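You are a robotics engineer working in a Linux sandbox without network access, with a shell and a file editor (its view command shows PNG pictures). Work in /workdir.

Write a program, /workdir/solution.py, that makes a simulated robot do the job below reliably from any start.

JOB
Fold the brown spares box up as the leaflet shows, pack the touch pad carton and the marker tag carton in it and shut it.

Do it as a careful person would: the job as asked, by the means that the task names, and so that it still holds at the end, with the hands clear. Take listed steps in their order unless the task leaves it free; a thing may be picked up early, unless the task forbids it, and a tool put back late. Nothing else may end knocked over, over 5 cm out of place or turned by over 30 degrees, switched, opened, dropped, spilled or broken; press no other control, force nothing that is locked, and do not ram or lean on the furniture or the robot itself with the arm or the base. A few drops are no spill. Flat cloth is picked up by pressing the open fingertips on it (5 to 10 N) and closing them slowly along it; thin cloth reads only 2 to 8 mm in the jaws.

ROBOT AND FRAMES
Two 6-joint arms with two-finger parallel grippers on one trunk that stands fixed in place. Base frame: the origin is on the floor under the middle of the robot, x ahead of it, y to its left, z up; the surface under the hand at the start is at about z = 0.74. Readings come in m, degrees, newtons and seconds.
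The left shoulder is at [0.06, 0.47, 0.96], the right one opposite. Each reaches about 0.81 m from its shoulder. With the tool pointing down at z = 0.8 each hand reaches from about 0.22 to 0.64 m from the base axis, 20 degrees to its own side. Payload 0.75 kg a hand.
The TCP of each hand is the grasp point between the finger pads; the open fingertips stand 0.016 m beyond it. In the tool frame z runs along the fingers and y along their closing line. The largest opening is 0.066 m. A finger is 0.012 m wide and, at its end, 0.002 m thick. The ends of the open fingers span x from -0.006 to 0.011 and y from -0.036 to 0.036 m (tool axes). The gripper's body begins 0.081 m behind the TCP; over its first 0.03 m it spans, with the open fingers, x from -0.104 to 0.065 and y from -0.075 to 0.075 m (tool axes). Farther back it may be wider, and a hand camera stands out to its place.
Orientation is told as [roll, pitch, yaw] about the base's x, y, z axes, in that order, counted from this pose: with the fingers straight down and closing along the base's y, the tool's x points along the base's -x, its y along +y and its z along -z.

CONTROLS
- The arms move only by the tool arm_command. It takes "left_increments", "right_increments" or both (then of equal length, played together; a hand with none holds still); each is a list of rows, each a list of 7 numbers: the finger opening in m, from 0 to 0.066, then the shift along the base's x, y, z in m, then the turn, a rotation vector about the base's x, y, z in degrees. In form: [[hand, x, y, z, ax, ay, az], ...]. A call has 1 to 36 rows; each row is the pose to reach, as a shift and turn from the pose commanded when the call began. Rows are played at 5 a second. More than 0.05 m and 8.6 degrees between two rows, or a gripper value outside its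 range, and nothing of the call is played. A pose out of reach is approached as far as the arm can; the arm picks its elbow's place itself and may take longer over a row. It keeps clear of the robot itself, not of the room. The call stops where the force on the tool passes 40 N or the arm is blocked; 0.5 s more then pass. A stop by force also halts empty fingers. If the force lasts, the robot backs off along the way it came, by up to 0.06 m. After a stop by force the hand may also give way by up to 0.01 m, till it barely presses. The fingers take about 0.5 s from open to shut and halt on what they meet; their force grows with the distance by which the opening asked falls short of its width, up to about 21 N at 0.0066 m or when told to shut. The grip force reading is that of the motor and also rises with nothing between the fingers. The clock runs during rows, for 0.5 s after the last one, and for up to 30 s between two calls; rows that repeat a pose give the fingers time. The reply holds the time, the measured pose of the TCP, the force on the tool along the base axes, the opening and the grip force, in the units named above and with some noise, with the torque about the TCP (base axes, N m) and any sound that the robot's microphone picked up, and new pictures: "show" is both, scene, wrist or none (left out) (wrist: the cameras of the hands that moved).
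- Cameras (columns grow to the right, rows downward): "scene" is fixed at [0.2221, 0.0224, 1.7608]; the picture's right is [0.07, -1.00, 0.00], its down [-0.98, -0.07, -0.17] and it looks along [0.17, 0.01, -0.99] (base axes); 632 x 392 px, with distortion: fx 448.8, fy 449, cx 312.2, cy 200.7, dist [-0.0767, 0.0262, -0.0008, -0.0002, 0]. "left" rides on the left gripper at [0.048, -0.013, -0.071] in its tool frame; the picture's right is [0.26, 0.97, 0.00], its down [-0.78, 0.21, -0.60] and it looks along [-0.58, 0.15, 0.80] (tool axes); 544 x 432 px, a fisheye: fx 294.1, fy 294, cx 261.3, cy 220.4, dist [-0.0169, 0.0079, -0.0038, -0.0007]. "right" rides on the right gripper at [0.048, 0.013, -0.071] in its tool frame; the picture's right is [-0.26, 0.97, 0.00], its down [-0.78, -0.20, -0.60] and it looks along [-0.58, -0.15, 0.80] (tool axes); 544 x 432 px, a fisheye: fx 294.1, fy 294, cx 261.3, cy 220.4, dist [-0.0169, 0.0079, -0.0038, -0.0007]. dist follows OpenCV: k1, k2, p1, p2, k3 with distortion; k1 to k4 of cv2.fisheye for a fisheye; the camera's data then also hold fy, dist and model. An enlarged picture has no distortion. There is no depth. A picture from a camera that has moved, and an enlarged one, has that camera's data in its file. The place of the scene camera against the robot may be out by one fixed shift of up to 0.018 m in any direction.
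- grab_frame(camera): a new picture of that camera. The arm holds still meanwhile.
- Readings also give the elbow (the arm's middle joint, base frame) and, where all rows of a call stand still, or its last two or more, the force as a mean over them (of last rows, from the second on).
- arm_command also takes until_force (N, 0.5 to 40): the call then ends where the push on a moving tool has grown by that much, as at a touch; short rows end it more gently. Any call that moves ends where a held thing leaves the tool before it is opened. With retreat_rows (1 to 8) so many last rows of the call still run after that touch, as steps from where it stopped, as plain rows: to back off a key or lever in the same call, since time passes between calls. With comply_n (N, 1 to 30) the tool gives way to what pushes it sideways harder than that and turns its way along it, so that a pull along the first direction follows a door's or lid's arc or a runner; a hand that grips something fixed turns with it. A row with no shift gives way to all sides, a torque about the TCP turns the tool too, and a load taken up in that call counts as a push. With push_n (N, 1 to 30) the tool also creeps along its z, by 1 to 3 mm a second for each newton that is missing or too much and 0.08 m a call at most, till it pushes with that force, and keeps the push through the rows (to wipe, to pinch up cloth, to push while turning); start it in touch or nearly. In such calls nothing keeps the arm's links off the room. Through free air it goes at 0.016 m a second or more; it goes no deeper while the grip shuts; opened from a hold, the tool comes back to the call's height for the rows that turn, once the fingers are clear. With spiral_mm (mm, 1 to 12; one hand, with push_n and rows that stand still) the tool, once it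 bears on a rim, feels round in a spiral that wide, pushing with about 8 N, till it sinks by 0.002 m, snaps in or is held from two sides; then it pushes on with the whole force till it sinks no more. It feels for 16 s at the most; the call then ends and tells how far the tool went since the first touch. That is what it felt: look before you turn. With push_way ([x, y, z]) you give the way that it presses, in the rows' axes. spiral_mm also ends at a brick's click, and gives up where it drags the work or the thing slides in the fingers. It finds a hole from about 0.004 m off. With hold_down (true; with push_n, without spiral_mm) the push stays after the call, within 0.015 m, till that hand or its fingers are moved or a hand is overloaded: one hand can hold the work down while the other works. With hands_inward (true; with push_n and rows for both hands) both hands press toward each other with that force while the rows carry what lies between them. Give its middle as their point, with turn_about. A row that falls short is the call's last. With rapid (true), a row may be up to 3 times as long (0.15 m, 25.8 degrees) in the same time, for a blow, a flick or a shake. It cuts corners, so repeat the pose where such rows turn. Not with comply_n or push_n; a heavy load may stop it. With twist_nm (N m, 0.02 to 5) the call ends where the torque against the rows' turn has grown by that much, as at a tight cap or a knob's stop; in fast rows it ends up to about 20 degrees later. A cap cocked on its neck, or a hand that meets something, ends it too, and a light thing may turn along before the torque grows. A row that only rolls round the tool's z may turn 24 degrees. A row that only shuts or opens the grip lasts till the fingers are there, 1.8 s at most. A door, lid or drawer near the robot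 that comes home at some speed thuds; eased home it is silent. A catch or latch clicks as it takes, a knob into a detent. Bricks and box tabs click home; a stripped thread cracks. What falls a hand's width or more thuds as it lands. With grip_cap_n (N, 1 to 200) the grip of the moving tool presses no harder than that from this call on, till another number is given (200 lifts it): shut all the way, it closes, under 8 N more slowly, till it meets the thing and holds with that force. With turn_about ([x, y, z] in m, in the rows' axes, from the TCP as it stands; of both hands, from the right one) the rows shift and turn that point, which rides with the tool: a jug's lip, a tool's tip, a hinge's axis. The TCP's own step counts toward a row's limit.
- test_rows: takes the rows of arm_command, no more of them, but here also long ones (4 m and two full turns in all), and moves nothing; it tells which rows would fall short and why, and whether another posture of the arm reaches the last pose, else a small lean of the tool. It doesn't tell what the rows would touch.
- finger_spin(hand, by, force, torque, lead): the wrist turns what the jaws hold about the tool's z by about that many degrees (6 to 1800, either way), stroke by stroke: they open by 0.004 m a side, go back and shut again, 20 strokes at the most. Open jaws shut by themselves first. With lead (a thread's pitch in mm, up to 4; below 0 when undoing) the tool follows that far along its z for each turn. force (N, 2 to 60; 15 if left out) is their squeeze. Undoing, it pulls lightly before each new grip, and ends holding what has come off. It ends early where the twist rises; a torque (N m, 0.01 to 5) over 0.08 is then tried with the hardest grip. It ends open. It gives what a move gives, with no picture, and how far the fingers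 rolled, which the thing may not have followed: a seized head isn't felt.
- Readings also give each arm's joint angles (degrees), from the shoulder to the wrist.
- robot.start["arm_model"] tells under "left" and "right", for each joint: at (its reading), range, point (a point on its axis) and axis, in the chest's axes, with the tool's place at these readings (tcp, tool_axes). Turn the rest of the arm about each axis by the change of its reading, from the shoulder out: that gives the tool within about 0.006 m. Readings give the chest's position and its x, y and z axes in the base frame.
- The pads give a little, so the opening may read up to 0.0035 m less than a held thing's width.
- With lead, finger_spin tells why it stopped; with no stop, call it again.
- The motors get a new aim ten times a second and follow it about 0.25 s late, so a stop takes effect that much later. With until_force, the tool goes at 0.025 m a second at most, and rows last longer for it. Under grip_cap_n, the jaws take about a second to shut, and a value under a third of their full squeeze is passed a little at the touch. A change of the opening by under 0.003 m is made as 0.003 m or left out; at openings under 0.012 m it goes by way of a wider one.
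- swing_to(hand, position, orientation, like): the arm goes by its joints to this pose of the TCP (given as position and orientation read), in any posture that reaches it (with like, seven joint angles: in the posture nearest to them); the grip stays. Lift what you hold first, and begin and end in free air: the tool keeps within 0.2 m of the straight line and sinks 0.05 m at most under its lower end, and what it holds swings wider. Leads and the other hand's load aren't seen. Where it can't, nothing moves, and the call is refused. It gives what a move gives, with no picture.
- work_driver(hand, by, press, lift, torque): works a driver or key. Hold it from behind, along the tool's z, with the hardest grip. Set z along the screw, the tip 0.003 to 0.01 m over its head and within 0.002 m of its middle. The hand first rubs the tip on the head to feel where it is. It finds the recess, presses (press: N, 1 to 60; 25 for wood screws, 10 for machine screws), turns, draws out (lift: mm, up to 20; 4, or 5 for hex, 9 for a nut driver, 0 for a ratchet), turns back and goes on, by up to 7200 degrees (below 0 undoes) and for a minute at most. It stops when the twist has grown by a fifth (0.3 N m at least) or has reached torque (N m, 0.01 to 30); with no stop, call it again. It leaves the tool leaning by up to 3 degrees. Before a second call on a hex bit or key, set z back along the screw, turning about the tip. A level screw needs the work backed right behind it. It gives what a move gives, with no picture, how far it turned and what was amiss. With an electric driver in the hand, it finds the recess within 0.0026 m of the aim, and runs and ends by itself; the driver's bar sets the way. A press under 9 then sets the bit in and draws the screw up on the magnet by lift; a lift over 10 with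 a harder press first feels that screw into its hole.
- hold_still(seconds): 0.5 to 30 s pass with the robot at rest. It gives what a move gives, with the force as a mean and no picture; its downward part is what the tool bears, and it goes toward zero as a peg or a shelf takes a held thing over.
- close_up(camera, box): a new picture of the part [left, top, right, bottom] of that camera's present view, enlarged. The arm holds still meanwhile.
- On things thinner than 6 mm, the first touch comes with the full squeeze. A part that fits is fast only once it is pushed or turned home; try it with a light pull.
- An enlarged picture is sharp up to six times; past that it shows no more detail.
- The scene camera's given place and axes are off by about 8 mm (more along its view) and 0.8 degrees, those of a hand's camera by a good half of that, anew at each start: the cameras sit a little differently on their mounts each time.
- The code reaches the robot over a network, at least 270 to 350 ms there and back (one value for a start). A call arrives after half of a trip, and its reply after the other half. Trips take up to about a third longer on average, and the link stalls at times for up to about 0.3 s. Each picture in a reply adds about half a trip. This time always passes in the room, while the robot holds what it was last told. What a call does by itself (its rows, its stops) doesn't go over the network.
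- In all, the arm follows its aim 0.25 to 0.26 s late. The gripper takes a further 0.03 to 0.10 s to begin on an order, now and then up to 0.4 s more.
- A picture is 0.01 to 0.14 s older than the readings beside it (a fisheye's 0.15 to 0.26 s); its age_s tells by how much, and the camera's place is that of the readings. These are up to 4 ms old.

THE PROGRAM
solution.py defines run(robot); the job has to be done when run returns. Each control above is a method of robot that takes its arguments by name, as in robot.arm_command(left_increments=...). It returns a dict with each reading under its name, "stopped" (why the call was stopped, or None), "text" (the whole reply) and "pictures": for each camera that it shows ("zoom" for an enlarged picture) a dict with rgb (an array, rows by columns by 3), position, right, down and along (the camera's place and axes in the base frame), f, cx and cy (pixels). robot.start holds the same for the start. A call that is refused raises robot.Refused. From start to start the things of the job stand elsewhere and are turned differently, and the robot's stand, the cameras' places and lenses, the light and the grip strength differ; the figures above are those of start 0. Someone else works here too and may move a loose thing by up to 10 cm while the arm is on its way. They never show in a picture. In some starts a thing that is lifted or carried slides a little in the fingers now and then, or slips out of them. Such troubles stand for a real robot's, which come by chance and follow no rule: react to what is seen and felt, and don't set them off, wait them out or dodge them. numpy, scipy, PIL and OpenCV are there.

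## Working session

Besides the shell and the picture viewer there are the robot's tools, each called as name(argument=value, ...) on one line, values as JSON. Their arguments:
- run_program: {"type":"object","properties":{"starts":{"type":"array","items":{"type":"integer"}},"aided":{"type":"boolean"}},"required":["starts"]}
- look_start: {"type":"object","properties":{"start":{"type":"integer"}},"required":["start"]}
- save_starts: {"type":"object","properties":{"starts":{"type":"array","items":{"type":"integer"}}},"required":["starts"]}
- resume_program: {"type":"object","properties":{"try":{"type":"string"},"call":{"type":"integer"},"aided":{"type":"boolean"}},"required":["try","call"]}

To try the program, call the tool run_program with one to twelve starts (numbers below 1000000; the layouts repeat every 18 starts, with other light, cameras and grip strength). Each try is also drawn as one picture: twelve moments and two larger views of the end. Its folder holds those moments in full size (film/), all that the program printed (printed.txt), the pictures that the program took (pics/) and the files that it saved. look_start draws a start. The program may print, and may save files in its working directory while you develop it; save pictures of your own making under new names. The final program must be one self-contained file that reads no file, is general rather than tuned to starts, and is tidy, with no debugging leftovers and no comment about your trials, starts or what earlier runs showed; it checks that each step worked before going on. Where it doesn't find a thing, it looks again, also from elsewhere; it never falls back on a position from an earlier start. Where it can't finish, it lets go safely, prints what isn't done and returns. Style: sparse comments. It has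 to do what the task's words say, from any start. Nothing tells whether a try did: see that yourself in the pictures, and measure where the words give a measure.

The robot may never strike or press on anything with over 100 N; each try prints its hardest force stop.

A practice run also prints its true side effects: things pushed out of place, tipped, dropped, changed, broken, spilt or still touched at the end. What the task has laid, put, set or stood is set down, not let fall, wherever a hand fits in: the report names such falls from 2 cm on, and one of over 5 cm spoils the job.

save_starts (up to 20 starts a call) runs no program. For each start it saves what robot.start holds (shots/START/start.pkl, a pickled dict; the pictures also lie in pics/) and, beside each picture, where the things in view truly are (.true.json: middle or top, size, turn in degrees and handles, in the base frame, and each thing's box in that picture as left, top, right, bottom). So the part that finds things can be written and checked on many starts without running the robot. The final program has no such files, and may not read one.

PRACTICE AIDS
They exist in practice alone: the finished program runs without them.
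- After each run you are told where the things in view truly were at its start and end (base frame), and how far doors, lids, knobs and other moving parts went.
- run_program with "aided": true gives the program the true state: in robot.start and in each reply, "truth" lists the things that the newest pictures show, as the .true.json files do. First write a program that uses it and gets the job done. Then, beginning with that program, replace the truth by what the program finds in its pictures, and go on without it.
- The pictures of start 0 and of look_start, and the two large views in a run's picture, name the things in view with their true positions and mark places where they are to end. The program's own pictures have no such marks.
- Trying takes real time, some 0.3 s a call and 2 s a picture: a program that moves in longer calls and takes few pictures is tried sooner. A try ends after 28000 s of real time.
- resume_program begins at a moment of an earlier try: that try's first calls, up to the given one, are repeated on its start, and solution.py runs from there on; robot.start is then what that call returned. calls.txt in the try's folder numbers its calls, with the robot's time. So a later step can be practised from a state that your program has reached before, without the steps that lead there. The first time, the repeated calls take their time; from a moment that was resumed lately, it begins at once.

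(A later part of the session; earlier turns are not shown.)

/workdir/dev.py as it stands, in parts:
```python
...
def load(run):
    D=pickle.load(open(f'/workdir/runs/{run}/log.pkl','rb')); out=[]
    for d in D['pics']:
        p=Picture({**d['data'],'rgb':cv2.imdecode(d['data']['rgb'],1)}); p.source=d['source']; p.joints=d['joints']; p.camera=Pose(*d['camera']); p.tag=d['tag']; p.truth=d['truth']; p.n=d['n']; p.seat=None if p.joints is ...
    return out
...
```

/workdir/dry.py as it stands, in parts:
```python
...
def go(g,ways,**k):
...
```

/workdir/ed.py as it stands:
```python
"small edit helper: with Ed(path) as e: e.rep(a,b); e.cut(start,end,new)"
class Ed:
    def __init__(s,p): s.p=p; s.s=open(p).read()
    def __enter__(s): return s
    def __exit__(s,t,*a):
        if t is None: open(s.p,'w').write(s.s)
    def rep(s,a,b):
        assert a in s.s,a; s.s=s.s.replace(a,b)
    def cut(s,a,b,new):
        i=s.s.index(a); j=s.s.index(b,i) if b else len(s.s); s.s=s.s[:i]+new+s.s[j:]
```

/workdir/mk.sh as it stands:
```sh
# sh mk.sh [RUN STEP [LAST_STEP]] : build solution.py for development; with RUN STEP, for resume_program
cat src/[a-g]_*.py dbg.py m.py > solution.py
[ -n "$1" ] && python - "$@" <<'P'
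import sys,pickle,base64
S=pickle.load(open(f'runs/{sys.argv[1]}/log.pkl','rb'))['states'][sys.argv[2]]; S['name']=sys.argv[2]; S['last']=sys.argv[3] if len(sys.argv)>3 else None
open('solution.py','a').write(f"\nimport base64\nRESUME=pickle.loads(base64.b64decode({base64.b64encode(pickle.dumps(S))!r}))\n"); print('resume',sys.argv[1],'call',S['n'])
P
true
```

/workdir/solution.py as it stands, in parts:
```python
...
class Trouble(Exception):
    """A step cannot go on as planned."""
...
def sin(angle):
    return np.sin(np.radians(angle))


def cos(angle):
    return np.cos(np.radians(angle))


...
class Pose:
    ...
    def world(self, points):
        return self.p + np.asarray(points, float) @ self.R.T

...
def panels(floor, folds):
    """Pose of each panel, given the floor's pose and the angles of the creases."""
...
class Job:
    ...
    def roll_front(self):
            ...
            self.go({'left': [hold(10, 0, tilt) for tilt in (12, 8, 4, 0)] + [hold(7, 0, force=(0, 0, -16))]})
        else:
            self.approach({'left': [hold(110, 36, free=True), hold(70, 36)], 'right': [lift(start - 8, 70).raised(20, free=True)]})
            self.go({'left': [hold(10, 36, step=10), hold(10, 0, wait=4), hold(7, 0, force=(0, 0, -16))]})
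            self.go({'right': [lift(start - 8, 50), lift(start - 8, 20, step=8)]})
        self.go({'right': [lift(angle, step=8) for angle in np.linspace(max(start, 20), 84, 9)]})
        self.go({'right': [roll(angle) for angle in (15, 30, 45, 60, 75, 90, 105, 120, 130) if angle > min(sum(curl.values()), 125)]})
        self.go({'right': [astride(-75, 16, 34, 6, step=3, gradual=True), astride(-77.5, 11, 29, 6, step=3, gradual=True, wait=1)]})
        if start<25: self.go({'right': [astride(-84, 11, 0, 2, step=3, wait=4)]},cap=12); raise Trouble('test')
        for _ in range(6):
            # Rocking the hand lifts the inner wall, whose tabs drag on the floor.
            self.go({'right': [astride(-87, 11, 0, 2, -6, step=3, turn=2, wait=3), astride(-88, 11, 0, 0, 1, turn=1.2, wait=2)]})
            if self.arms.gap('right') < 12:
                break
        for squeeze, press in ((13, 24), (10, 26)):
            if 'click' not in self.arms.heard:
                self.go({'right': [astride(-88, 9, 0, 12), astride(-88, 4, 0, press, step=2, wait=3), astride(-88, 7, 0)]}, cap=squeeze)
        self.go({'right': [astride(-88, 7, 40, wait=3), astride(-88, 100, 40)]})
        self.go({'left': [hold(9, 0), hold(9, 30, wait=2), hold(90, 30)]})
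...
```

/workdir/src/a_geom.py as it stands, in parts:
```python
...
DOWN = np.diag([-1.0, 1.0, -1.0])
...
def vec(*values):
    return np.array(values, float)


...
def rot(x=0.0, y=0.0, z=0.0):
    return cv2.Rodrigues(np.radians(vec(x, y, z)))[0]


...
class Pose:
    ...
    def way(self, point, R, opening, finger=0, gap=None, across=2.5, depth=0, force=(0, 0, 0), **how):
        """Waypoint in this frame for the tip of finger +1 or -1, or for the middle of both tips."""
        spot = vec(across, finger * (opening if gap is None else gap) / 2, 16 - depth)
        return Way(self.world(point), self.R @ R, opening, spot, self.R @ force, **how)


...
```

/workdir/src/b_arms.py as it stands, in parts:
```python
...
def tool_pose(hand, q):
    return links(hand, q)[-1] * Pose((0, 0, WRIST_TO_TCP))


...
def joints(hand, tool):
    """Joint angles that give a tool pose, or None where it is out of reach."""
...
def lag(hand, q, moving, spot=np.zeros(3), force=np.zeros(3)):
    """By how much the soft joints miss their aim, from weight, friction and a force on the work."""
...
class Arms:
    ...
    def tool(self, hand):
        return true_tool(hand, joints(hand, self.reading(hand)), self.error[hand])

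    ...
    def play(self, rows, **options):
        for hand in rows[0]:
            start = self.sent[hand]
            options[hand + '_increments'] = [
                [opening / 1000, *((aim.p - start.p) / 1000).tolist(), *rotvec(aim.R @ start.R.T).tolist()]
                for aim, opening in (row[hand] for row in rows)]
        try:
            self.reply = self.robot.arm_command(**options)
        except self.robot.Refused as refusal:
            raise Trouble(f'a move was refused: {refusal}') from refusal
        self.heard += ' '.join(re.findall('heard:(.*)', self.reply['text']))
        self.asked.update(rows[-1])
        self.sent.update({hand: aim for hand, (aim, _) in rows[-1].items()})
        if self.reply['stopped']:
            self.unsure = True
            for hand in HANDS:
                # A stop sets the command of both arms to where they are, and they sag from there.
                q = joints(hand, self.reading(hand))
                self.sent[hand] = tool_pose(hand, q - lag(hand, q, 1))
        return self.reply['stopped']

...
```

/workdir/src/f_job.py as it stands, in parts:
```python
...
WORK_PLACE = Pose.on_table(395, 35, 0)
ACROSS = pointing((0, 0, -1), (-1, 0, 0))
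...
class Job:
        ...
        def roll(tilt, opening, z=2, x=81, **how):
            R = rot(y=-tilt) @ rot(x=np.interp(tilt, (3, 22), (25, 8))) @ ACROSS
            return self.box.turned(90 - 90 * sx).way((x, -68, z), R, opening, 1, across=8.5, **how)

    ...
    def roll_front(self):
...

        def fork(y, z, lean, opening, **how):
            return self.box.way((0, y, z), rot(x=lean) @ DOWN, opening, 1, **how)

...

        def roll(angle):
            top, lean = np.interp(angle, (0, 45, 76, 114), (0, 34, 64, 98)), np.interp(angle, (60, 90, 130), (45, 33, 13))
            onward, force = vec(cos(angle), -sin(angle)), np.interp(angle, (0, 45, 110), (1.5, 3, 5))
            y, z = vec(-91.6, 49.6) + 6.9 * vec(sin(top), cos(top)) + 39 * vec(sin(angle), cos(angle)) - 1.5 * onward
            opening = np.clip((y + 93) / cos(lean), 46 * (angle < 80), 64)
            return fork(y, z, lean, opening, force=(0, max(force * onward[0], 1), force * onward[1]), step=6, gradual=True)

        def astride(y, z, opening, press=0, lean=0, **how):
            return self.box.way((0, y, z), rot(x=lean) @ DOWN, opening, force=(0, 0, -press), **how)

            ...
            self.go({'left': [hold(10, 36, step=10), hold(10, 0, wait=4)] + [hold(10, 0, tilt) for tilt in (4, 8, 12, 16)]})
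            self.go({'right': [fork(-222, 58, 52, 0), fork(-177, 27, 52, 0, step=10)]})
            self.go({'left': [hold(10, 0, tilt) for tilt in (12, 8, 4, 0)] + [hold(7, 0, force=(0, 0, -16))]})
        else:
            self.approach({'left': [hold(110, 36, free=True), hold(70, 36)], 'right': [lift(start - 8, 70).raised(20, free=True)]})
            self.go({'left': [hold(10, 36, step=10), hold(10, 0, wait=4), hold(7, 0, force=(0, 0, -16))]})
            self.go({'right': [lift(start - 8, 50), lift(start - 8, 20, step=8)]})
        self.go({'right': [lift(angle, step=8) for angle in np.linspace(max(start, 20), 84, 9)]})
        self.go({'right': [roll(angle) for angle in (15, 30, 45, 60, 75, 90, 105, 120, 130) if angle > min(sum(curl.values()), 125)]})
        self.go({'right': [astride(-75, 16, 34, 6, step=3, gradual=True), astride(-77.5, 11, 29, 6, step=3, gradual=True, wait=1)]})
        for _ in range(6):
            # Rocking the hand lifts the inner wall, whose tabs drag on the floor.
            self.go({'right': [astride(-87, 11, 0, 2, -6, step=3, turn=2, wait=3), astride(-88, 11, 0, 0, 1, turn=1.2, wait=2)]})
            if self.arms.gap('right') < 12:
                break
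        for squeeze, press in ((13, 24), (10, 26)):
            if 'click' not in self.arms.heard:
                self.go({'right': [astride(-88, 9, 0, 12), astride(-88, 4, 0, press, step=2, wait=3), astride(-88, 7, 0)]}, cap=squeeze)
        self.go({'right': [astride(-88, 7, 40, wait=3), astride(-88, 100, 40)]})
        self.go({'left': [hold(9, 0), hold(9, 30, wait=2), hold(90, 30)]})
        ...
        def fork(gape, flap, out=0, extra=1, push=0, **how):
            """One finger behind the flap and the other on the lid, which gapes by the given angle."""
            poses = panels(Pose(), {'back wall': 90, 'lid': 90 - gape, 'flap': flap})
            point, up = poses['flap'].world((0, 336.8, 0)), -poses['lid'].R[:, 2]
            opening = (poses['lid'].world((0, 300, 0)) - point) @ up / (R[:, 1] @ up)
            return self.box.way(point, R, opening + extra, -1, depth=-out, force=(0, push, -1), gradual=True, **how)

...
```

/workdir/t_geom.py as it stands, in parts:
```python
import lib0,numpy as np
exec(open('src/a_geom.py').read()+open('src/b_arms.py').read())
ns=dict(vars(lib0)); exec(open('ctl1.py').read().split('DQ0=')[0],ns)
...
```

```bash
cd /workdir; tail -n +6 runs/053_start5/trace.txt | cut -c1-170
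```

```text
#105 t395 front [408.3  31.9   2.3] R[ -2.8 -75.9  22.2] o39.5 F[ -9 -10   8] Fs=90 NF=90 FF=92 fw=90 wt=98 iw=30
#106 t397 front [408.1  31.1   2.2] R[ -2.7 -80.2  13.3] o29.0 F[-7 -8  0] FF=91 iw=54
#107 t398 front [408.4  31.2   2.1] L[-86.8  35.5   8.3] o2.1 F[ 0 -2  8] R[ -2.6 -80.1  13.4] o29.0 F[-6 -6  6] 
#108 t400 front [409.1  32.2   2.7] R[ -2.8 -83.1  13.3] o23.1 F[ 4  6 -7] FF=90 fw=89 wt=97 iw=62
#109 t404 front [410.3  49.4   2.5] L[-85.3  29.7 119.1] o26.9 F[ 0  0 -6] R[  0.3 -98.7 119. ] o47.9 F[ 1  0 -7] Ns=86 Fs=89 NF=89 fw=51 wt=56 iw=31
#110 t409 front. [410.1  49.4   2.5] L[-58.8 310.7 314.8] o66.1 F[ 8 -2  1] R[ -81.5 -259.4  254.1] o66.1 F[9 4 0] 
#111 t410 front. [410.1  49.4   2.5] 
#112 t411 front. [410.1  49.4   2.5] 
== front #113 [410.1  49.4   2.5] Ns=86 Fs=89 NF=89 FF=89 NB=91 FB=88 fw=51 wt=56 iw=31
#114 t418 front [410.3  49.4   2.5] L[-86.4  33.3  69.2] o36.0 F[ 0 -1  4] R[   0.6 -177.3  111.4] o59.8 F[-7 -3  3] 
#115 t422 front [410.   49.4   2.5] L[-87.   34.3  10.8] o2.1 F[-2  3 21] Ns=90
#116 t424 front [410.1  49.3   2.5] R[  -1.6 -132.6   66.1] o49.0 F[-8 -5  4] 
#117 t428 front [413.8  53.7   4.9] R[  1.1 -75.5  69.3] o52.2 F[-17 -17  28] NF=105 FF=105 fw=91
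#118 t430 front [414.5  54.6   5.4] R[  5.5 -73.7  55.1] o40.3 F[-15 -16  31] NF=110 FF=110
#119 t431 front [415.1  55.5   5.5] R[  4.9 -75.9  54.7] o36.4 F[9 7 4] NF=98 FF=99
#120 t435 front [414.2  68.4   5.7] L[-83.9  31.9 118.3] o26.9 F[ 0  0 -6] R[  5.  -99.5 120.7] o61.2 F[ 0  1 -6] Ns=87 NF=89 FF=91 fw=52
#121 t440 front. [414.   68.4   5.7] L[-42.  314.7 313.9] o66.1 F[8 0 2] R[ -96.6 -253.8  255. ] o66.1 F[10  6  0] 
#122 t442 front. [414.   68.4   5.7] 
#123 t443 front. [414.   68.4   5.7] 
== front #124 [414.   68.4   5.7] Ns=87 Fs=88 NF=89 FF=91 NB=91 FB=88 fw=52 wt=56 iw=32
#125 t450 front [414.2  68.4   5.7] L[-86.5  33.7  70. ] o36.0 F[0 0 5] R[  -0.9 -175.1  110.9] o59.8 F[-8 -3  4] 
#126 t454 front [417.1  69.    5.9] L[-86.9  34.5  11.1] o2.1 F[-1  3 22] Ns=90
#127 t456 front [417.1  69.    5.9] R[  -6.6 -129.6   65.7] o49.0 F[-8 -5  5] 
#128 t459 front [420.8  74.1   8.7] R[ -3.8 -76.3  69.4] o51.4 F[-17 -16  27] NF=101 FF=101 fw=91
#129 t462 front [421.2  74.6   9. ] R[  1.  -74.1  55. ] o39.5 F[-17 -18  29] 
#130 t464 front [421.4  74.8   9.1] R[  0.4 -78.1  50.2] o30.1 F[-18 -17  27] NF=98 FF=99 wt=63 iw=34
#131 t468 front [422.5  77.2  10.2] R[ -0.5 -88.3  49.8] o8.8 F[11  8 17] NF=90 FF=91 wt=82 iw=38
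#132 t469 front [422.5  77.2  10.2] R[ -0.1 -87.9  50.6] o15.0 F[13 12  4] FF=90 fw=88 wt=75 iw=36
#133 t472 front [421.  110.   10.8] L[-87.1  12.9 119.3] o27.3 F[ 0 -1 -7] R[  -5.  -122.2  121.2] o39.5 F[ 0  0 -6] Ns=87 NF=89 fw=52 wt=56 iw=32
#134 t478 front. [421.  109.9  10.7] L[-20.3 295.9 314.7] o66.1 F[ 8 -3  3] R[-125.5 -267.4  254.8] o65.5 F[11  4  2] 
#135 t479 front. [421.  109.9  10.7] 
#136 t480 front. [421.  109.9  10.7] 
== front #137 [421.  109.9  10.7] Ns=87 Fs=89 NF=89 FF=90 NB=91 FB=87 fw=52 wt=56 iw=32
```

```bash
cd /workdir; cat > t.py <<'E'
from dev import *
for h,P in (('right',WORK_PLACE.way((0,-80,12),DOWN,30).tool()),('left',WORK_PLACE.way((-86,35,10),rot(x=-14)@ACROSS,30).tool())):
    q=joints(h,P)
    for m in (1,0,-1): print(h,q,m,lag(h,q,m),tool_pose(h,q-lag(h,q,m)).p-P.p)
    print(tool_pose(h,q-lag(h,q,1,vec(0,0,16),vec(0,0,-16))).p-P.p)
E
python t.py
```

```text
right [51.5 51.9 64.   0.  64.2 51.5] 1 [-0.1  0.4  0.2 -0.1 -0.2 -0.1] [0.1 2.1 4.5]
right [51.5 51.9 64.   0.  64.2 51.5] 0 [ 0.   1.3  0.5  0.   0.  -0. ] [ 4.4  5.5 14.8]
right [51.5 51.9 64.   0.  64.2 51.5] -1 [0.1 2.2 0.8 0.1 0.2 0.1] [ 8.7  8.7 25.2]
[-3.5 -2.4 -7. ]
left [ 54.2  34.2 101.9  14.9  33.4 132.5] 1 [-0.1  0.3  0.1 -0.1 -0.2 -0.1] [-0.1 -1.8  3. ]
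left [ 54.2  34.2 101.9  14.9  33.4 132.5] 0 [ 0.   1.   0.4 -0.   0.  -0. ] [ 3.6 -5.  10.1]
left [ 54.2  34.2 101.9  14.9  33.4 132.5] -1 [0.1 1.7 0.6 0.1 0.2 0.1] [ 7.3 -8.1 17.3]
[-4.5  4.6 -7.3]
```

```bash
cd /workdir; python - <<'E'
from ed import Ed
with Ed('src/b_arms.py') as e:
    e.rep("# A stop sets the command of both arms to where they are, and they sag from there.","# A stop resets the command of both arms, so that they stay where they are.")
    e.rep("lag(hand, q, 1))","lag(hand, q, 0.3))")
with Ed('src/f_job.py') as e:
    e.cut("        def fork(y, z, lean, opening, **how):","        def roll(angle):","""        def fork(y, z, lean, opening, finger=1, **how):
            return self.box.way((0, y, z), rot(x=lean) @ DOWN, opening, finger, **how)

        def lift(angle, out=0, **how):
            \"\"\"A finger behind the far end of the wall or, where that is rolled over already, behind its foot.\"\"\"
            poses, lean = panels(Pose(), {**curl, 'front wall': angle}), np.interp(angle, (20, 85), (52, 45))
            how.update(depth=-out, force=(0, 2 * sin(angle), 2 * cos(angle)), gradual=True)
            if sum(curl.values()) > 60:
                return fork(*poses['front wall'].world((0, -123, 0))[1:], lean, 66, -1, **how)
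            return fork(*poses['inner wall'].world((0, -181.6, 0))[1:], lean, np.interp(angle, (45, 85), (0, 46)), **how)

""")
    e.rep("if angle > min(sum(curl.values()), 125)]","if angle > min(sum(curl.values()), 100)]")
E
sh mk.sh; python dry.py 11 | tail -3; sh mk.sh 053_start5 front front 2>&1 | tail -1
python - <<'E'
import pickle; print({k:v['n'] for k,v in pickle.load(open('/workdir/runs/053_start5/log.pkl','rb'))['states'].items()})
E
sh mk.sh 049_start5 front front; python - <<'E'
s=open('/workdir/solution.py').read()
s=s.replace("""        for _ in range(6):
            # Rocking""","""        if start<25: self.go({'right': [astride(-84, 11, 0, 2, step=3, wait=4)]},cap=12); raise Trouble('test')
        for _ in range(6):
            # Rocking""")
open('/workdir/solution.py','w').write(s)
E
```

```text
dry done
resume 053_start5 call 99
{'front': 99}
resume 049_start5 call 9911   roll_front:997 r:rail-touch :7
11   roll_front:998 r:rail-touch :7
```

resume_program(try="049_start5", call=99, aided=true)

```text
start 5: the program ran to its end; ended at 448 s after 23 calls; force stops 0; side effects: none; picture: runs/054_start5/film.png
truly, at the start (base frame, m): brown spares box middle [0.474, -0.013, 0.741], turned 14.0 degrees; touch pad carton middle [0.345, -0.232, 0.749], turned -115.0 degrees; brown spares box inside top [0.473, -0.012, 0.743], turned 14.0 degrees; marker tag carton middle [0.57, -0.271, 0.749], turned -100.0 degrees; tennis ball middle [0.348, -0.36, 0.777], turned -57.0 degrees; small black dish middle [0.348, -0.36, 0.75], turned -57.0 degrees; brown spares box left front ear middle [0.394, -0.154, 0.741], turned to -0.0 degrees (shut 90.0, open 0.0); brown spares box inner wall middle [0.514, -0.179, 0.741], turned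 to 0.0 degrees (shut 90.0, open 0.0); brown spares box left back ear middle [0.339, 0.072, 0.741], turned to 0.0 degrees (shut 90.0, open 0.0); brown spares box wall top middle [0.508, -0.152, 0.741], turned to -0.0 degrees (shut 90.0, open 0.0); brown spares box front wall middle [0.501, -0.126, 0.741], turned to -0.0 degrees (shut 90.0, open 0.0); brown spares box left side middle [0.366, -0.04, 0.741], turned to 0.0 degrees (shut 90.0, open 0.0); brown spares box left lid wing middle [0.321, 0.185, 0.741], turned to 0.0 degrees (shut 90.0, open 0.0); brown spares box back wall middle [0.446, 0.099, 0.741], turned to -0.0 degrees (shut 90.0, open 0.0); brown spares box lid middle [0.42, 0.206, 0.741], turned to 0.0 degrees (shut 90.0, open 0.0); brown spares box right front ear middle [0.609, -0.101, 0.741], turned to -0.0 degrees (shut 90.0, open 0.0)
truly, at the end (base frame, m): brown spares box middle [0.408, 0.048, 0.741], turned 2.0 degrees; touch pad carton middle [0.345, -0.232, 0.749], turned -115.0 degrees; brown spares box inside top [0.408, 0.05, 0.743], turned 2.0 degrees; marker tag carton middle [0.57, -0.271, 0.749], turned -100.0 degrees; tennis ball middle [0.348, -0.36, 0.777], turned -57.0 degrees; brown spares box wall top middle [0.411, -0.04, 0.79], turned to 81.1 degrees (shut 90.0, open 0.0); brown spares box front wall middle [0.411, -0.044, 0.766], turned to 89.5 degrees (shut 90.0, open 0.0); brown spares box inner wall middle [0.411, -0.037, 0.767], turned to 97.9 degrees (shut 90.0, open 0.0); small black dish middle [0.348, -0.36, 0.75], turned -57.0 degrees; brown spares box lid flap middle [0.398, 0.38, 0.742], turned to 0.1 degrees (shut 90.0, open 0.0); brown spares box left side middle [0.322, 0.045, 0.766], turned to 90.1 degrees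 (shut 90.0, open 0.0); brown spares box left lid wing middle [0.3, 0.274, 0.742], turned to 0.1 degrees (shut 90.0, open 0.0); brown spares box lid middle [0.401, 0.274, 0.742], turned to -0.2 degrees (shut 90.0, open 0.0); brown spares box right lid wing middle [0.502, 0.281, 0.742], turned to 0.2 degrees (shut 90.0, open 0.0); brown spares box right side middle [0.495, 0.051, 0.766], turned to 88.9 degrees (shut 90.0, open 0.0); brown spares box left back ear middle [0.346, 0.134, 0.765], turned to 91.2 degrees (shut 90.0, open 0.0)
truly, parts that move: brown spares box left front ear turns from 90 (shut) to 0 (open) degrees: -0 at the start, -0 to 89.6 on the way, 89.6 at the end; brown spares box inner wall turns from 90 (shut) to 0 (open) degrees: 0 at the start, 0 to 109.6 on the way, 97.9 at the end; brown spares box left back ear turns from 90 (shut) to 0 (open) degrees: 0 at the start, 0 to 91.6 on the way, 91.2 at the end; brown spares box wall top turns from 90 (shut) to 0 (open) degrees: -0 at the start, -0 to 97.7 on the way, 81.1 at the end; brown spares box front wall turns from 90 (shut) to 0 (open) degrees: -0 at the start, -0 to 89.9 on the way, 89.5 at the end; brown spares box left side turns from 90 (shut) to 0 (open) degrees: 0 at the start, 0 to 91.4 on the way, 90.1 at the end; brown spares box left lid wing turns from 90 (shut) to 0 (open) degrees: 0 at the start, 0 to 0.1 on the way, 0.1 at the end; brown spares box back wall turns from 90 (shut) to 0 (open) degrees: -0 at the start, -0 to 11.2 on the way, 0.2 at the end
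  trouble test
  #118 ['heard: click, click']
== front #122 [412.3  45.7   1.5] Ns=90 Fs=89 NF=90 FF=90 NB=91 FB=88 fw=90 wt=81 iw=98
```

```bash
cd /workdir; tail -n +6 runs/054_start5/trace.txt | cut -c1-170
```

```text
#105 t395 front [407.9  33.4   2.5] R[ -2.8 -76.7  22.3] o38.5 F[-8 -9  6] Fs=90 fw=89 wt=98 iw=32
#106 t397 front [407.8  33.    2.4] R[ -5.1 -81.2   8.9] o30.1 F[0 0 6] iw=58
#107 t399 front [407.6  32.    2. ] R[ -5.2 -82.3   8.6] o24.8 F[13 16 -6] wt=96 iw=63
#108 t403 front [410.   46.6   1.4] L[-88.2  31.2 114.2] o26.9 F[ 0  0 -6] R[ -5.7 -97.7 112.7] o50.0 F[ 1  1 -6] Ns=86 Fs=89 FF=89 fw=50 wt=55 iw=32
#109 t408 front. [410.   46.5   1.3] L[-69.9 315.5 310.1] o66.1 F[ 7 -1  1] R[ -81.1 -260.7  246.9] o65.8 F[10  5  2] 
== front #110 [410.   46.5   1.3] Ns=86 Fs=89 NF=89 FF=89 NB=91 FB=88 fw=50 wt=55 iw=32
#111 t415 front [410.   46.6   1.4] L[-86.5  34.9  69.7] o36.0 F[ 0 -1  4] R[   0.3 -149.4  110.6] o65.8 F[-7 -5  2] 
#112 t419 front [411.8  46.8   1.5] L[-86.4  35.4  10.5] o2.1 F[-3  4 21] Ns=90
#113 t421 front [411.9  46.8   1.5] R[  -4.4 -107.6   61.4] o65.8 F[-7 -5  3] 
#114 t424 front [412.1  46.9   1.6] R[ -1.4 -75.4  56.1] o66.1 F[ -9 -11   4] fw=83
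#115 t427 front [412.2  46.9   1.6] R[  0.  -76.2  19.2] o39.5 F[-11 -11   5] fw=87 wt=88 iw=47
#116 t429 front [412.3  46.9   1.6] R[  0.2 -81.4   8.7] o28.3 F[-5 -4  7] Fs=90 fw=89 wt=97 iw=59
#117 t433 front [412.2  46.4   1.7] R[  0.5 -89.8  10.9] o8.4 F[15 15 -5] Fs=88 fw=90 wt=70 iw=110
#118 t436 front [412.1  45.9   1.5] R[  0.7 -90.3   3.8] o8.8 F[ 6  6 -9] wt=81 iw=99
#119 t438 front [412.4  45.9   1.5] R[ -2.8 -88.   97.2] o39.9 F[ 1  0 -6] iw=98
#120 t441 front [412.4  45.8   1.5] L[-88.2  36.3  88.2] o30.1 F[ 0  0 -7] 
#121 t447 front. [412.3  45.7   1.5] L[-64.9 332.  309.7] o66.1 F[ 8 -2  1] R[ -80.8 -242.   247.3] o65.8 F[9 5 2] 
== front #122 [412.3  45.7   1.5] Ns=90 Fs=89 NF=90 FF=90 NB=91 FB=88 fw=90 wt=81 iw=98
```

```bash
cd /workdir; ls; cat mk.sh; wc -l src/*.py dbg.py m.py dev.py dry.py
```

```text
box0.py
cal0.pkl
cal0.py
cal1.py
cal39.pkl
cal9.pkl
coll.py
ctl1.py
dbg.py
design.py
dev.py
dry.py
ed.py
lib0.py
m.py
mk.sh
mont.py
old
pics
runs
shots
solution.py
src
st1.py
st2.py
st3.py
st4.py
start0
t.py
t2.py
t3.py
t4.py
t5.py
t6.py
t7.py
t8.py
t9.py
t_geom.py
t_vis.py
topv2.py
true_pose.json
v
vis0.py
x.py
# sh mk.sh [RUN STEP [LAST_STEP]] : build solution.py for development; with RUN STEP, for resume_program
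cat src/[a-g]_*.py dbg.py m.py > solution.py
[ -n "$1" ] && python - "$@" <<'P'
import sys,pickle,base64
S=pickle.load(open(f'runs/{sys.argv[1]}/log.pkl','rb'))['states'][sys.argv[2]]; S['name']=sys.argv[2]; S['last']=sys.argv[3] if len(sys.argv)>3 else None
open('solution.py','a').write(f"\nimport base64\nRESUME=pickle.loads(base64.b64decode({base64.b64encode(pickle.dumps(S))!r}))\n"); print('resume',sys.argv[1],'call',S['n'])
P
true
  130 src/a_geom.py
  222 src/b_arms.py
  101 src/c_model.py
  170 src/d_vis.py
  109 src/e_eyes.py
  482 src/f_job.py
    4 src/g_run.py
   72 dbg.py
   34 m.py
   21 dev.py
   81 dry.py
 1426 total
```

```bash
cd /workdir; cat src/a_geom.py src/b_arms.py
```

```text
"""Fold the spares box up, pack the two cartons in it and shut it.

Lengths are in mm and angles in degrees, except in what goes to or comes from the robot.
Box frame: origin under the middle of the floor, Y toward the lid, Z up, X away from the robot.
"""
import re
from dataclasses import dataclass, replace
from itertools import product

import cv2
import numpy as np
from scipy.ndimage import map_coordinates
from scipy.optimize import brentq, least_squares
from scipy.spatial import ConvexHull
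from scipy.spatial.transform import Rotation

TABLE = 740.0
HANDS = {'left': 1, 'right': -1}
DOWN = np.diag([-1.0, 1.0, -1.0])


class Trouble(Exception):
    """A step cannot go on as planned."""


# Geometry

def vec(*values):
    return np.array(values, float)


def norm(v):
    return float(np.linalg.norm(v))


def sin(angle):
    return np.sin(np.radians(angle))


def cos(angle):
    return np.cos(np.radians(angle))


def heading(v):
    return float(np.degrees(np.arctan2(v[1], v[0])))


def wrap(angle, period=360):
    return (angle + period / 2) % period - period / 2


def rot(x=0.0, y=0.0, z=0.0):
    return cv2.Rodrigues(np.radians(vec(x, y, z)))[0]


def rotvec(R):
    return Rotation.from_matrix(R).as_rotvec(degrees=True)


def pointing(along, closing):
    """Tool orientation with the fingers along one direction and closing along another."""
    z = vec(*along) / norm(along)
    y = vec(*closing) - z * (z @ closing)
    y /= norm(y)
    return np.column_stack([np.cross(y, z), y, z])


def leaning(to_x, to_y, yaw=0):
    """Tool orientation with the gripper's body leaning toward +x and +y."""
    slope = np.tan(np.radians(vec(-to_y, to_x, 0)))
    tilt = np.degrees(np.arctan(norm(slope))) / max(norm(slope), 1e-9)
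    return rot(*slope * tilt) @ rot(z=yaw) @ DOWN


class Pose:
    def __init__(self, p=(0, 0, 0), R=np.eye(3)):
        self.p, self.R = vec(*p), R

    @staticmethod
    def on_table(x, y, yaw):
        return Pose((x, y, TABLE), rot(z=yaw))

    def __mul__(self, other):
        return Pose(self.p + self.R @ other.p, self.R @ other.R)

    def inverse(self):
        return Pose(-self.p @ self.R, self.R.T)

    def turned(self, yaw):
        return self * Pose(R=rot(z=yaw))

    def nudged(self, change):
        return self * Pose(change[:3], rot(*change[3:]))

    def world(self, points):
        return self.p + np.asarray(points, float) @ self.R.T

    def local(self, points):
        return (points - self.p) @ self.R

    def way(self, point, R, opening, finger=0, gap=None, across=2.5, depth=0, force=(0, 0, 0), **how):
        """Waypoint in this frame for the tip of finger +1 or -1, or for the middle of both tips."""
        spot = vec(across, finger * (opening if gap is None else gap) / 2, 16 - depth)
        return Way(self.world(point), self.R @ R, opening, spot, self.R @ force, **how)


@dataclass
class Way:
    """A spot of the tool is to reach a point, bearing on the work with the given force."""
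    point: np.ndarray
    R: np.ndarray
    opening: float
    spot: np.ndarray
    force: np.ndarray
    step: float = 20
    turn: float = 5
    wait: int = 0
    gradual: bool = False
    free: bool = False

    def tool(self):
        return Pose(self.point - self.R @ self.spot, self.R)

    def raised(self, height, **how):
        return replace(Way(self.point + vec(0, 0, height), self.R, self.opening, self.spot, np.zeros(3)), **how)


BASE = Pose.on_table(0, 0, 0)


# Arms

UPPER_ARM, FOREARM, WRIST_TO_TCP = vec(59.55, 0, 300), 300.0, 199.7
GRAVITY_SAG = vec(0, 0.15, 0.15, 0.2, 0.25, 0)
COMPLIANCE = vec(0.6, 0.22, 0.15, 0.5, 0.42, 1.5)
LOAD_FRICTION = vec(0, 0.105, 0.1, 0, 0, 0)
IDLE_FRICTION = vec(0.1, 0, 0, 0.12, 0.17, 0.12)


def shoulder(hand):
    return vec(60, 470 * HANDS[hand], 960)


def links(hand, q):
    """Pose of the link that follows each joint."""
    side = HANDS[hand]
    turns = rot(z=-side * q[0]), rot(y=q[1]), rot(y=q[2]), rot(z=-side * q[3]), rot(y=q[4]), rot(z=-side * q[5])
    shifts = shoulder(hand), (0, 0, 0), UPPER_ARM, (0, 0, FOREARM), (0, 0, 0), (0, 0, 0)
    chain = [Pose()]
    for shift, turn in zip(shifts, turns):
        chain.append(chain[-1] * Pose(shift, turn))
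    return chain[1:]


def tool_pose(hand, q):
    return links(hand, q)[-1] * Pose((0, 0, WRIST_TO_TCP))


def stand(hand, error):
    return Pose(shoulder(hand)).nudged(np.r_[error[6:11], 0]) * Pose(-shoulder(hand))


def true_tool(hand, q, error):
    """An arm's error holds six joint offsets, the shift and tilt of its stand and the shift of its fingers."""
    return stand(hand, error) * tool_pose(hand, q + error[:6]) * Pose(error[11:])


def joints(hand, tool):
    """Joint angles that give a tool pose, or None where it is out of reach."""
    side, upper = HANDS[hand], norm(UPPER_ARM)
    wrist = tool.world((0, 0, -WRIST_TO_TCP)) - shoulder(hand)
    cosine = (wrist @ wrist - upper ** 2 - FOREARM ** 2) / (2 * upper * FOREARM)
    if abs(cosine) > 1.002:
        return None
    bend, crank, yaw = np.degrees(np.arccos(np.clip(cosine, -1, 1))), heading(UPPER_ARM[[2, 0]]), heading(wrist)
    pitch = heading((wrist[2], norm(wrist[:2]))) - heading((upper + FOREARM * cos(bend), FOREARM * sin(bend)))
    M = (rot(z=yaw) @ rot(y=pitch + bend)).T @ tool.R
    return vec(-side * yaw, pitch - crank, bend + crank, -side * heading(M[:2, 2]),
               heading((M[2, 2], norm(M[:2, 2]))), -side * heading((-M[2, 0], M[2, 1])))


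def margin(hand, way):
    """How many degrees a waypoint keeps from the joints' limits and from a straight wrist."""
    q = joints(hand, way.tool())
    if q is None:
        return -99
    return min(64 - q[1], 150 - q[2], (165 - abs(q[3])) / 2, q[4] - 18, 118 - q[4], (165 - abs(q[5])) / 2)


def lag(hand, q, moving, spot=np.zeros(3), force=np.zeros(3)):
    """By how much the soft joints miss their aim, from weight, friction and a force on the work."""
    chain = links(hand, q)
    origins = np.array([link.p for link in chain])
    axes = np.array([link.R[:, 1] if j in (1, 2, 4) else -HANDS[hand] * link.R[:, 2] for j, link in enumerate(chain)])

    def torque(point, load, count=6):
        return (np.cross(point - origins, load) * axes).sum(1) * (np.arange(6) < count) / 1000

    masses = ((0.8, (origins[0] + origins[2]) / 2, 2), (0.75, (origins[2] + origins[3]) / 2, 3),
              (0.85, chain[-1].world((-12, 0, 90)), 6))
    weight = sum(torque(middle, (0, 0, -9.81 * mass), count) for mass, middle, count in masses)
    work = torque(chain[-1].world(spot + vec(0, 0, WRIST_TO_TCP)), force)
    return weight * GRAVITY_SAG - work * COMPLIANCE - moving * (abs(weight - work) * LOAD_FRICTION + IDLE_FRICTION)


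def between(start, end, part):
    return Pose(start.p + (end.p - start.p) * part, rot(*rotvec(end.R @ start.R.T) * part) @ start.R)


def leg_rows(hand, start, end):
    """Number of rows that a leg between two waypoints needs."""
    first, last = joints(hand, start.tool()), joints(hand, end.tool())
    if last is None:
        raise Trouble(f'a pose is out of the {hand} arm\'s reach')
    distance = norm(end.point - start.tool().world(end.spot))
    if end.free:
        return max(abs(last - first).max() / 7, distance / 35)
    return max(distance / end.step, norm(rotvec(end.R @ start.R.T)) / end.turn)


def leg_point(hand, start, end, part):
    """The waypoint part of the way along a leg: by the joints through free air, else straight."""
    if end.free:
        q = joints(hand, start.tool()) * (1 - part) + joints(hand, end.tool()) * part
        at = tool_pose(hand, q) * Pose(end.spot)
    else:
        at = between(start.tool() * Pose(end.spot), Pose(end.point, end.R), part)
    opening = start.opening + (end.opening - start.opening) * part if end.gradual else end.opening
    return Way(at.p, at.R, opening, end.spot, start.force + (end.force - start.force) * part)


class Arms:
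    """Moves the fingertips along waypoints, making up for the arms' errors, sag and friction."""

    def __init__(self, robot):
        self.robot, self.reply = robot, robot.start
        self.error = {hand: np.zeros(14) for hand in HANDS}
        self.moving = {hand: np.zeros(6) for hand in HANDS}
        self.sent, self.asked, self.goal = {}, {}, {}
        self.heard, self.unsure = '', True

    def reading(self, hand):
        turn = Rotation.from_euler('xyz', self.reply[hand + '_orientation'], degrees=True)
        return Pose(vec(*self.reply[hand + '_position']) * 1000, turn.as_matrix() @ DOWN)

    def tool(self, hand):
        return true_tool(hand, joints(hand, self.reading(hand)), self.error[hand])

    def gap(self, hand):
        return self.reply[hand + '_opening'] * 1000

    def tip(self, hand, finger=0, across=2.5):
        return self.tool(hand).world((across, finger * self.gap(hand) / 2, 16))

    def here(self, hand):
        return self.tool(hand).way((0, 0, 0), np.eye(3), self.gap(hand), across=0, depth=16)

    def take_over(self):
        """Gives each arm, in free air, a known commanded pose, since rows count from that."""
        for hand in HANDS:
            q = joints(hand, self.reading(hand)) + vec(0, -2, 1, 0, 0, 0)
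            aim = tool_pose(hand, q - lag(hand, q, 0))
            angles = Rotation.from_matrix(aim.R @ DOWN).as_euler('xyz', degrees=True)
            self.reply = self.robot.swing_to(hand=hand, position=(aim.p / 1000).tolist(), orientation=angles.tolist(),
                                             like=np.insert(q, 2, 0).tolist())
            self.sent[hand], self.asked[hand], self.goal[hand] = aim, (aim, self.gap(hand)), self.here(hand)
        self.unsure = False

    def dwell(self, seconds):
        self.reply = self.robot.hold_still(seconds=seconds)

    def path(self, ways):
        """Rows of waypoints for the hands, which pass their given waypoints together."""
        rows, starts = [], dict(self.goal)
        for i in range(max(map(len, ways.values()))):
            ends = {hand: own[min(i, len(own) - 1)] for hand, own in ways.items()}
            count = max(1, int(np.ceil(max(leg_rows(hand, starts[hand], end) for hand, end in ends.items()))))
            rows += [{hand: leg_point(hand, starts[hand], end, (k + 1) / count) for hand, end in ends.items()}
                     for k in range(count)]
            rows += rows[-1:] * max(end.wait for end in ends.values())
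            starts.update(ends)
        return rows

    def aims(self, path):
        """What to command so that the tools truly follow a path."""
        rows, last = [], {hand: joints(hand, self.reading(hand)) for hand in path[0]}
        for ways in path:
            rows.append({})
            for hand, way in ways.items():
                error = self.error[hand]
                q = joints(hand, stand(hand, error).inverse() * way.tool() * Pose(-error[11:]))
                if q is None or q[1] > 69.5:
                    raise Trouble(f'a pose is out of the {hand} arm\'s reach')
                q -= error[:6]
                moved = abs(q - last[hand]) > 0.06
                self.moving[hand] = np.where(moved, np.sign(q - last[hand]), self.moving[hand])
                last[hand] = np.where(moved, q, last[hand])
                aim = tool_pose(hand, q - lag(hand, q, self.moving[hand], way.spot, way.force))
                rows[-1][hand] = aim, float(np.clip(way.opening, 0, 66))
        return rows

    def within_limits(self, rows):
        """Splits the rows that are too long for the robot."""
        short, starts = [], dict(self.sent)
        for row in rows:
            count = int(np.ceil(max(max(norm(aim.p - starts[hand].p) / 48, norm(rotvec(aim.R @ starts[hand].R.T)) / 8.4, 1)
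                                    for hand, (aim, _) in row.items())))
            short += [{hand: (between(starts[hand], aim, (k + 1) / count), opening) for hand, (aim, opening) in row.items()}
                      for k in range(count)]
            starts = {hand: aim for hand, (aim, _) in row.items()}
        return short

    def play(self, rows, **options):
        for hand in rows[0]:
            start = self.sent[hand]
            options[hand + '_increments'] = [
                [opening / 1000, *((aim.p - start.p) / 1000).tolist(), *rotvec(aim.R @ start.R.T).tolist()]
                for aim, opening in (row[hand] for row in rows)]
        try:
            self.reply = self.robot.arm_command(**options)
        except self.robot.Refused as refusal:
            raise Trouble(f'a move was refused: {refusal}') from refusal
        self.heard += ' '.join(re.findall('heard:(.*)', self.reply['text']))
        self.asked.update(rows[-1])
        self.sent.update({hand: aim for hand, (aim, _) in rows[-1].items()})
        if self.reply['stopped']:
            self.unsure = True
            for hand in HANDS:
                # A stop resets the command of both arms, so that they stay where they are.
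                q = joints(hand, self.reading(hand))
                self.sent[hand] = tool_pose(hand, q - lag(hand, q, 0.3))
        return self.reply['stopped']

    def go(self, ways, cap=None, show=False, carrying=False):
        """Runs the hands through their waypoints; cap limits the squeeze, show asks for their pictures."""
        todo = self.aims(self.path(ways))
        options = {'grip_cap_n': cap} if cap else {}
        while todo:
            todo = self.within_limits(todo)
            size = int(np.ceil(len(todo) / np.ceil(len(todo) / 36)))
            rows, todo = todo[:size], todo[size:]
            stop = self.play(rows, **options, **({'show': 'wrist'} if show and not todo else {}))
            if not stop:
                continue
            row = re.search(r'row (\d+)', stop)
            if carrying or 'left the tool' not in stop or not row:
                self.goal.update({hand: self.here(hand) for hand in HANDS})
                raise Trouble(stop)
            todo = [{**self.asked, **aims} for aims in rows[max(int(row[1]) - 1, 0):] + todo]
        self.goal.update({hand: own[-1] for hand, own in ways.items()})
```

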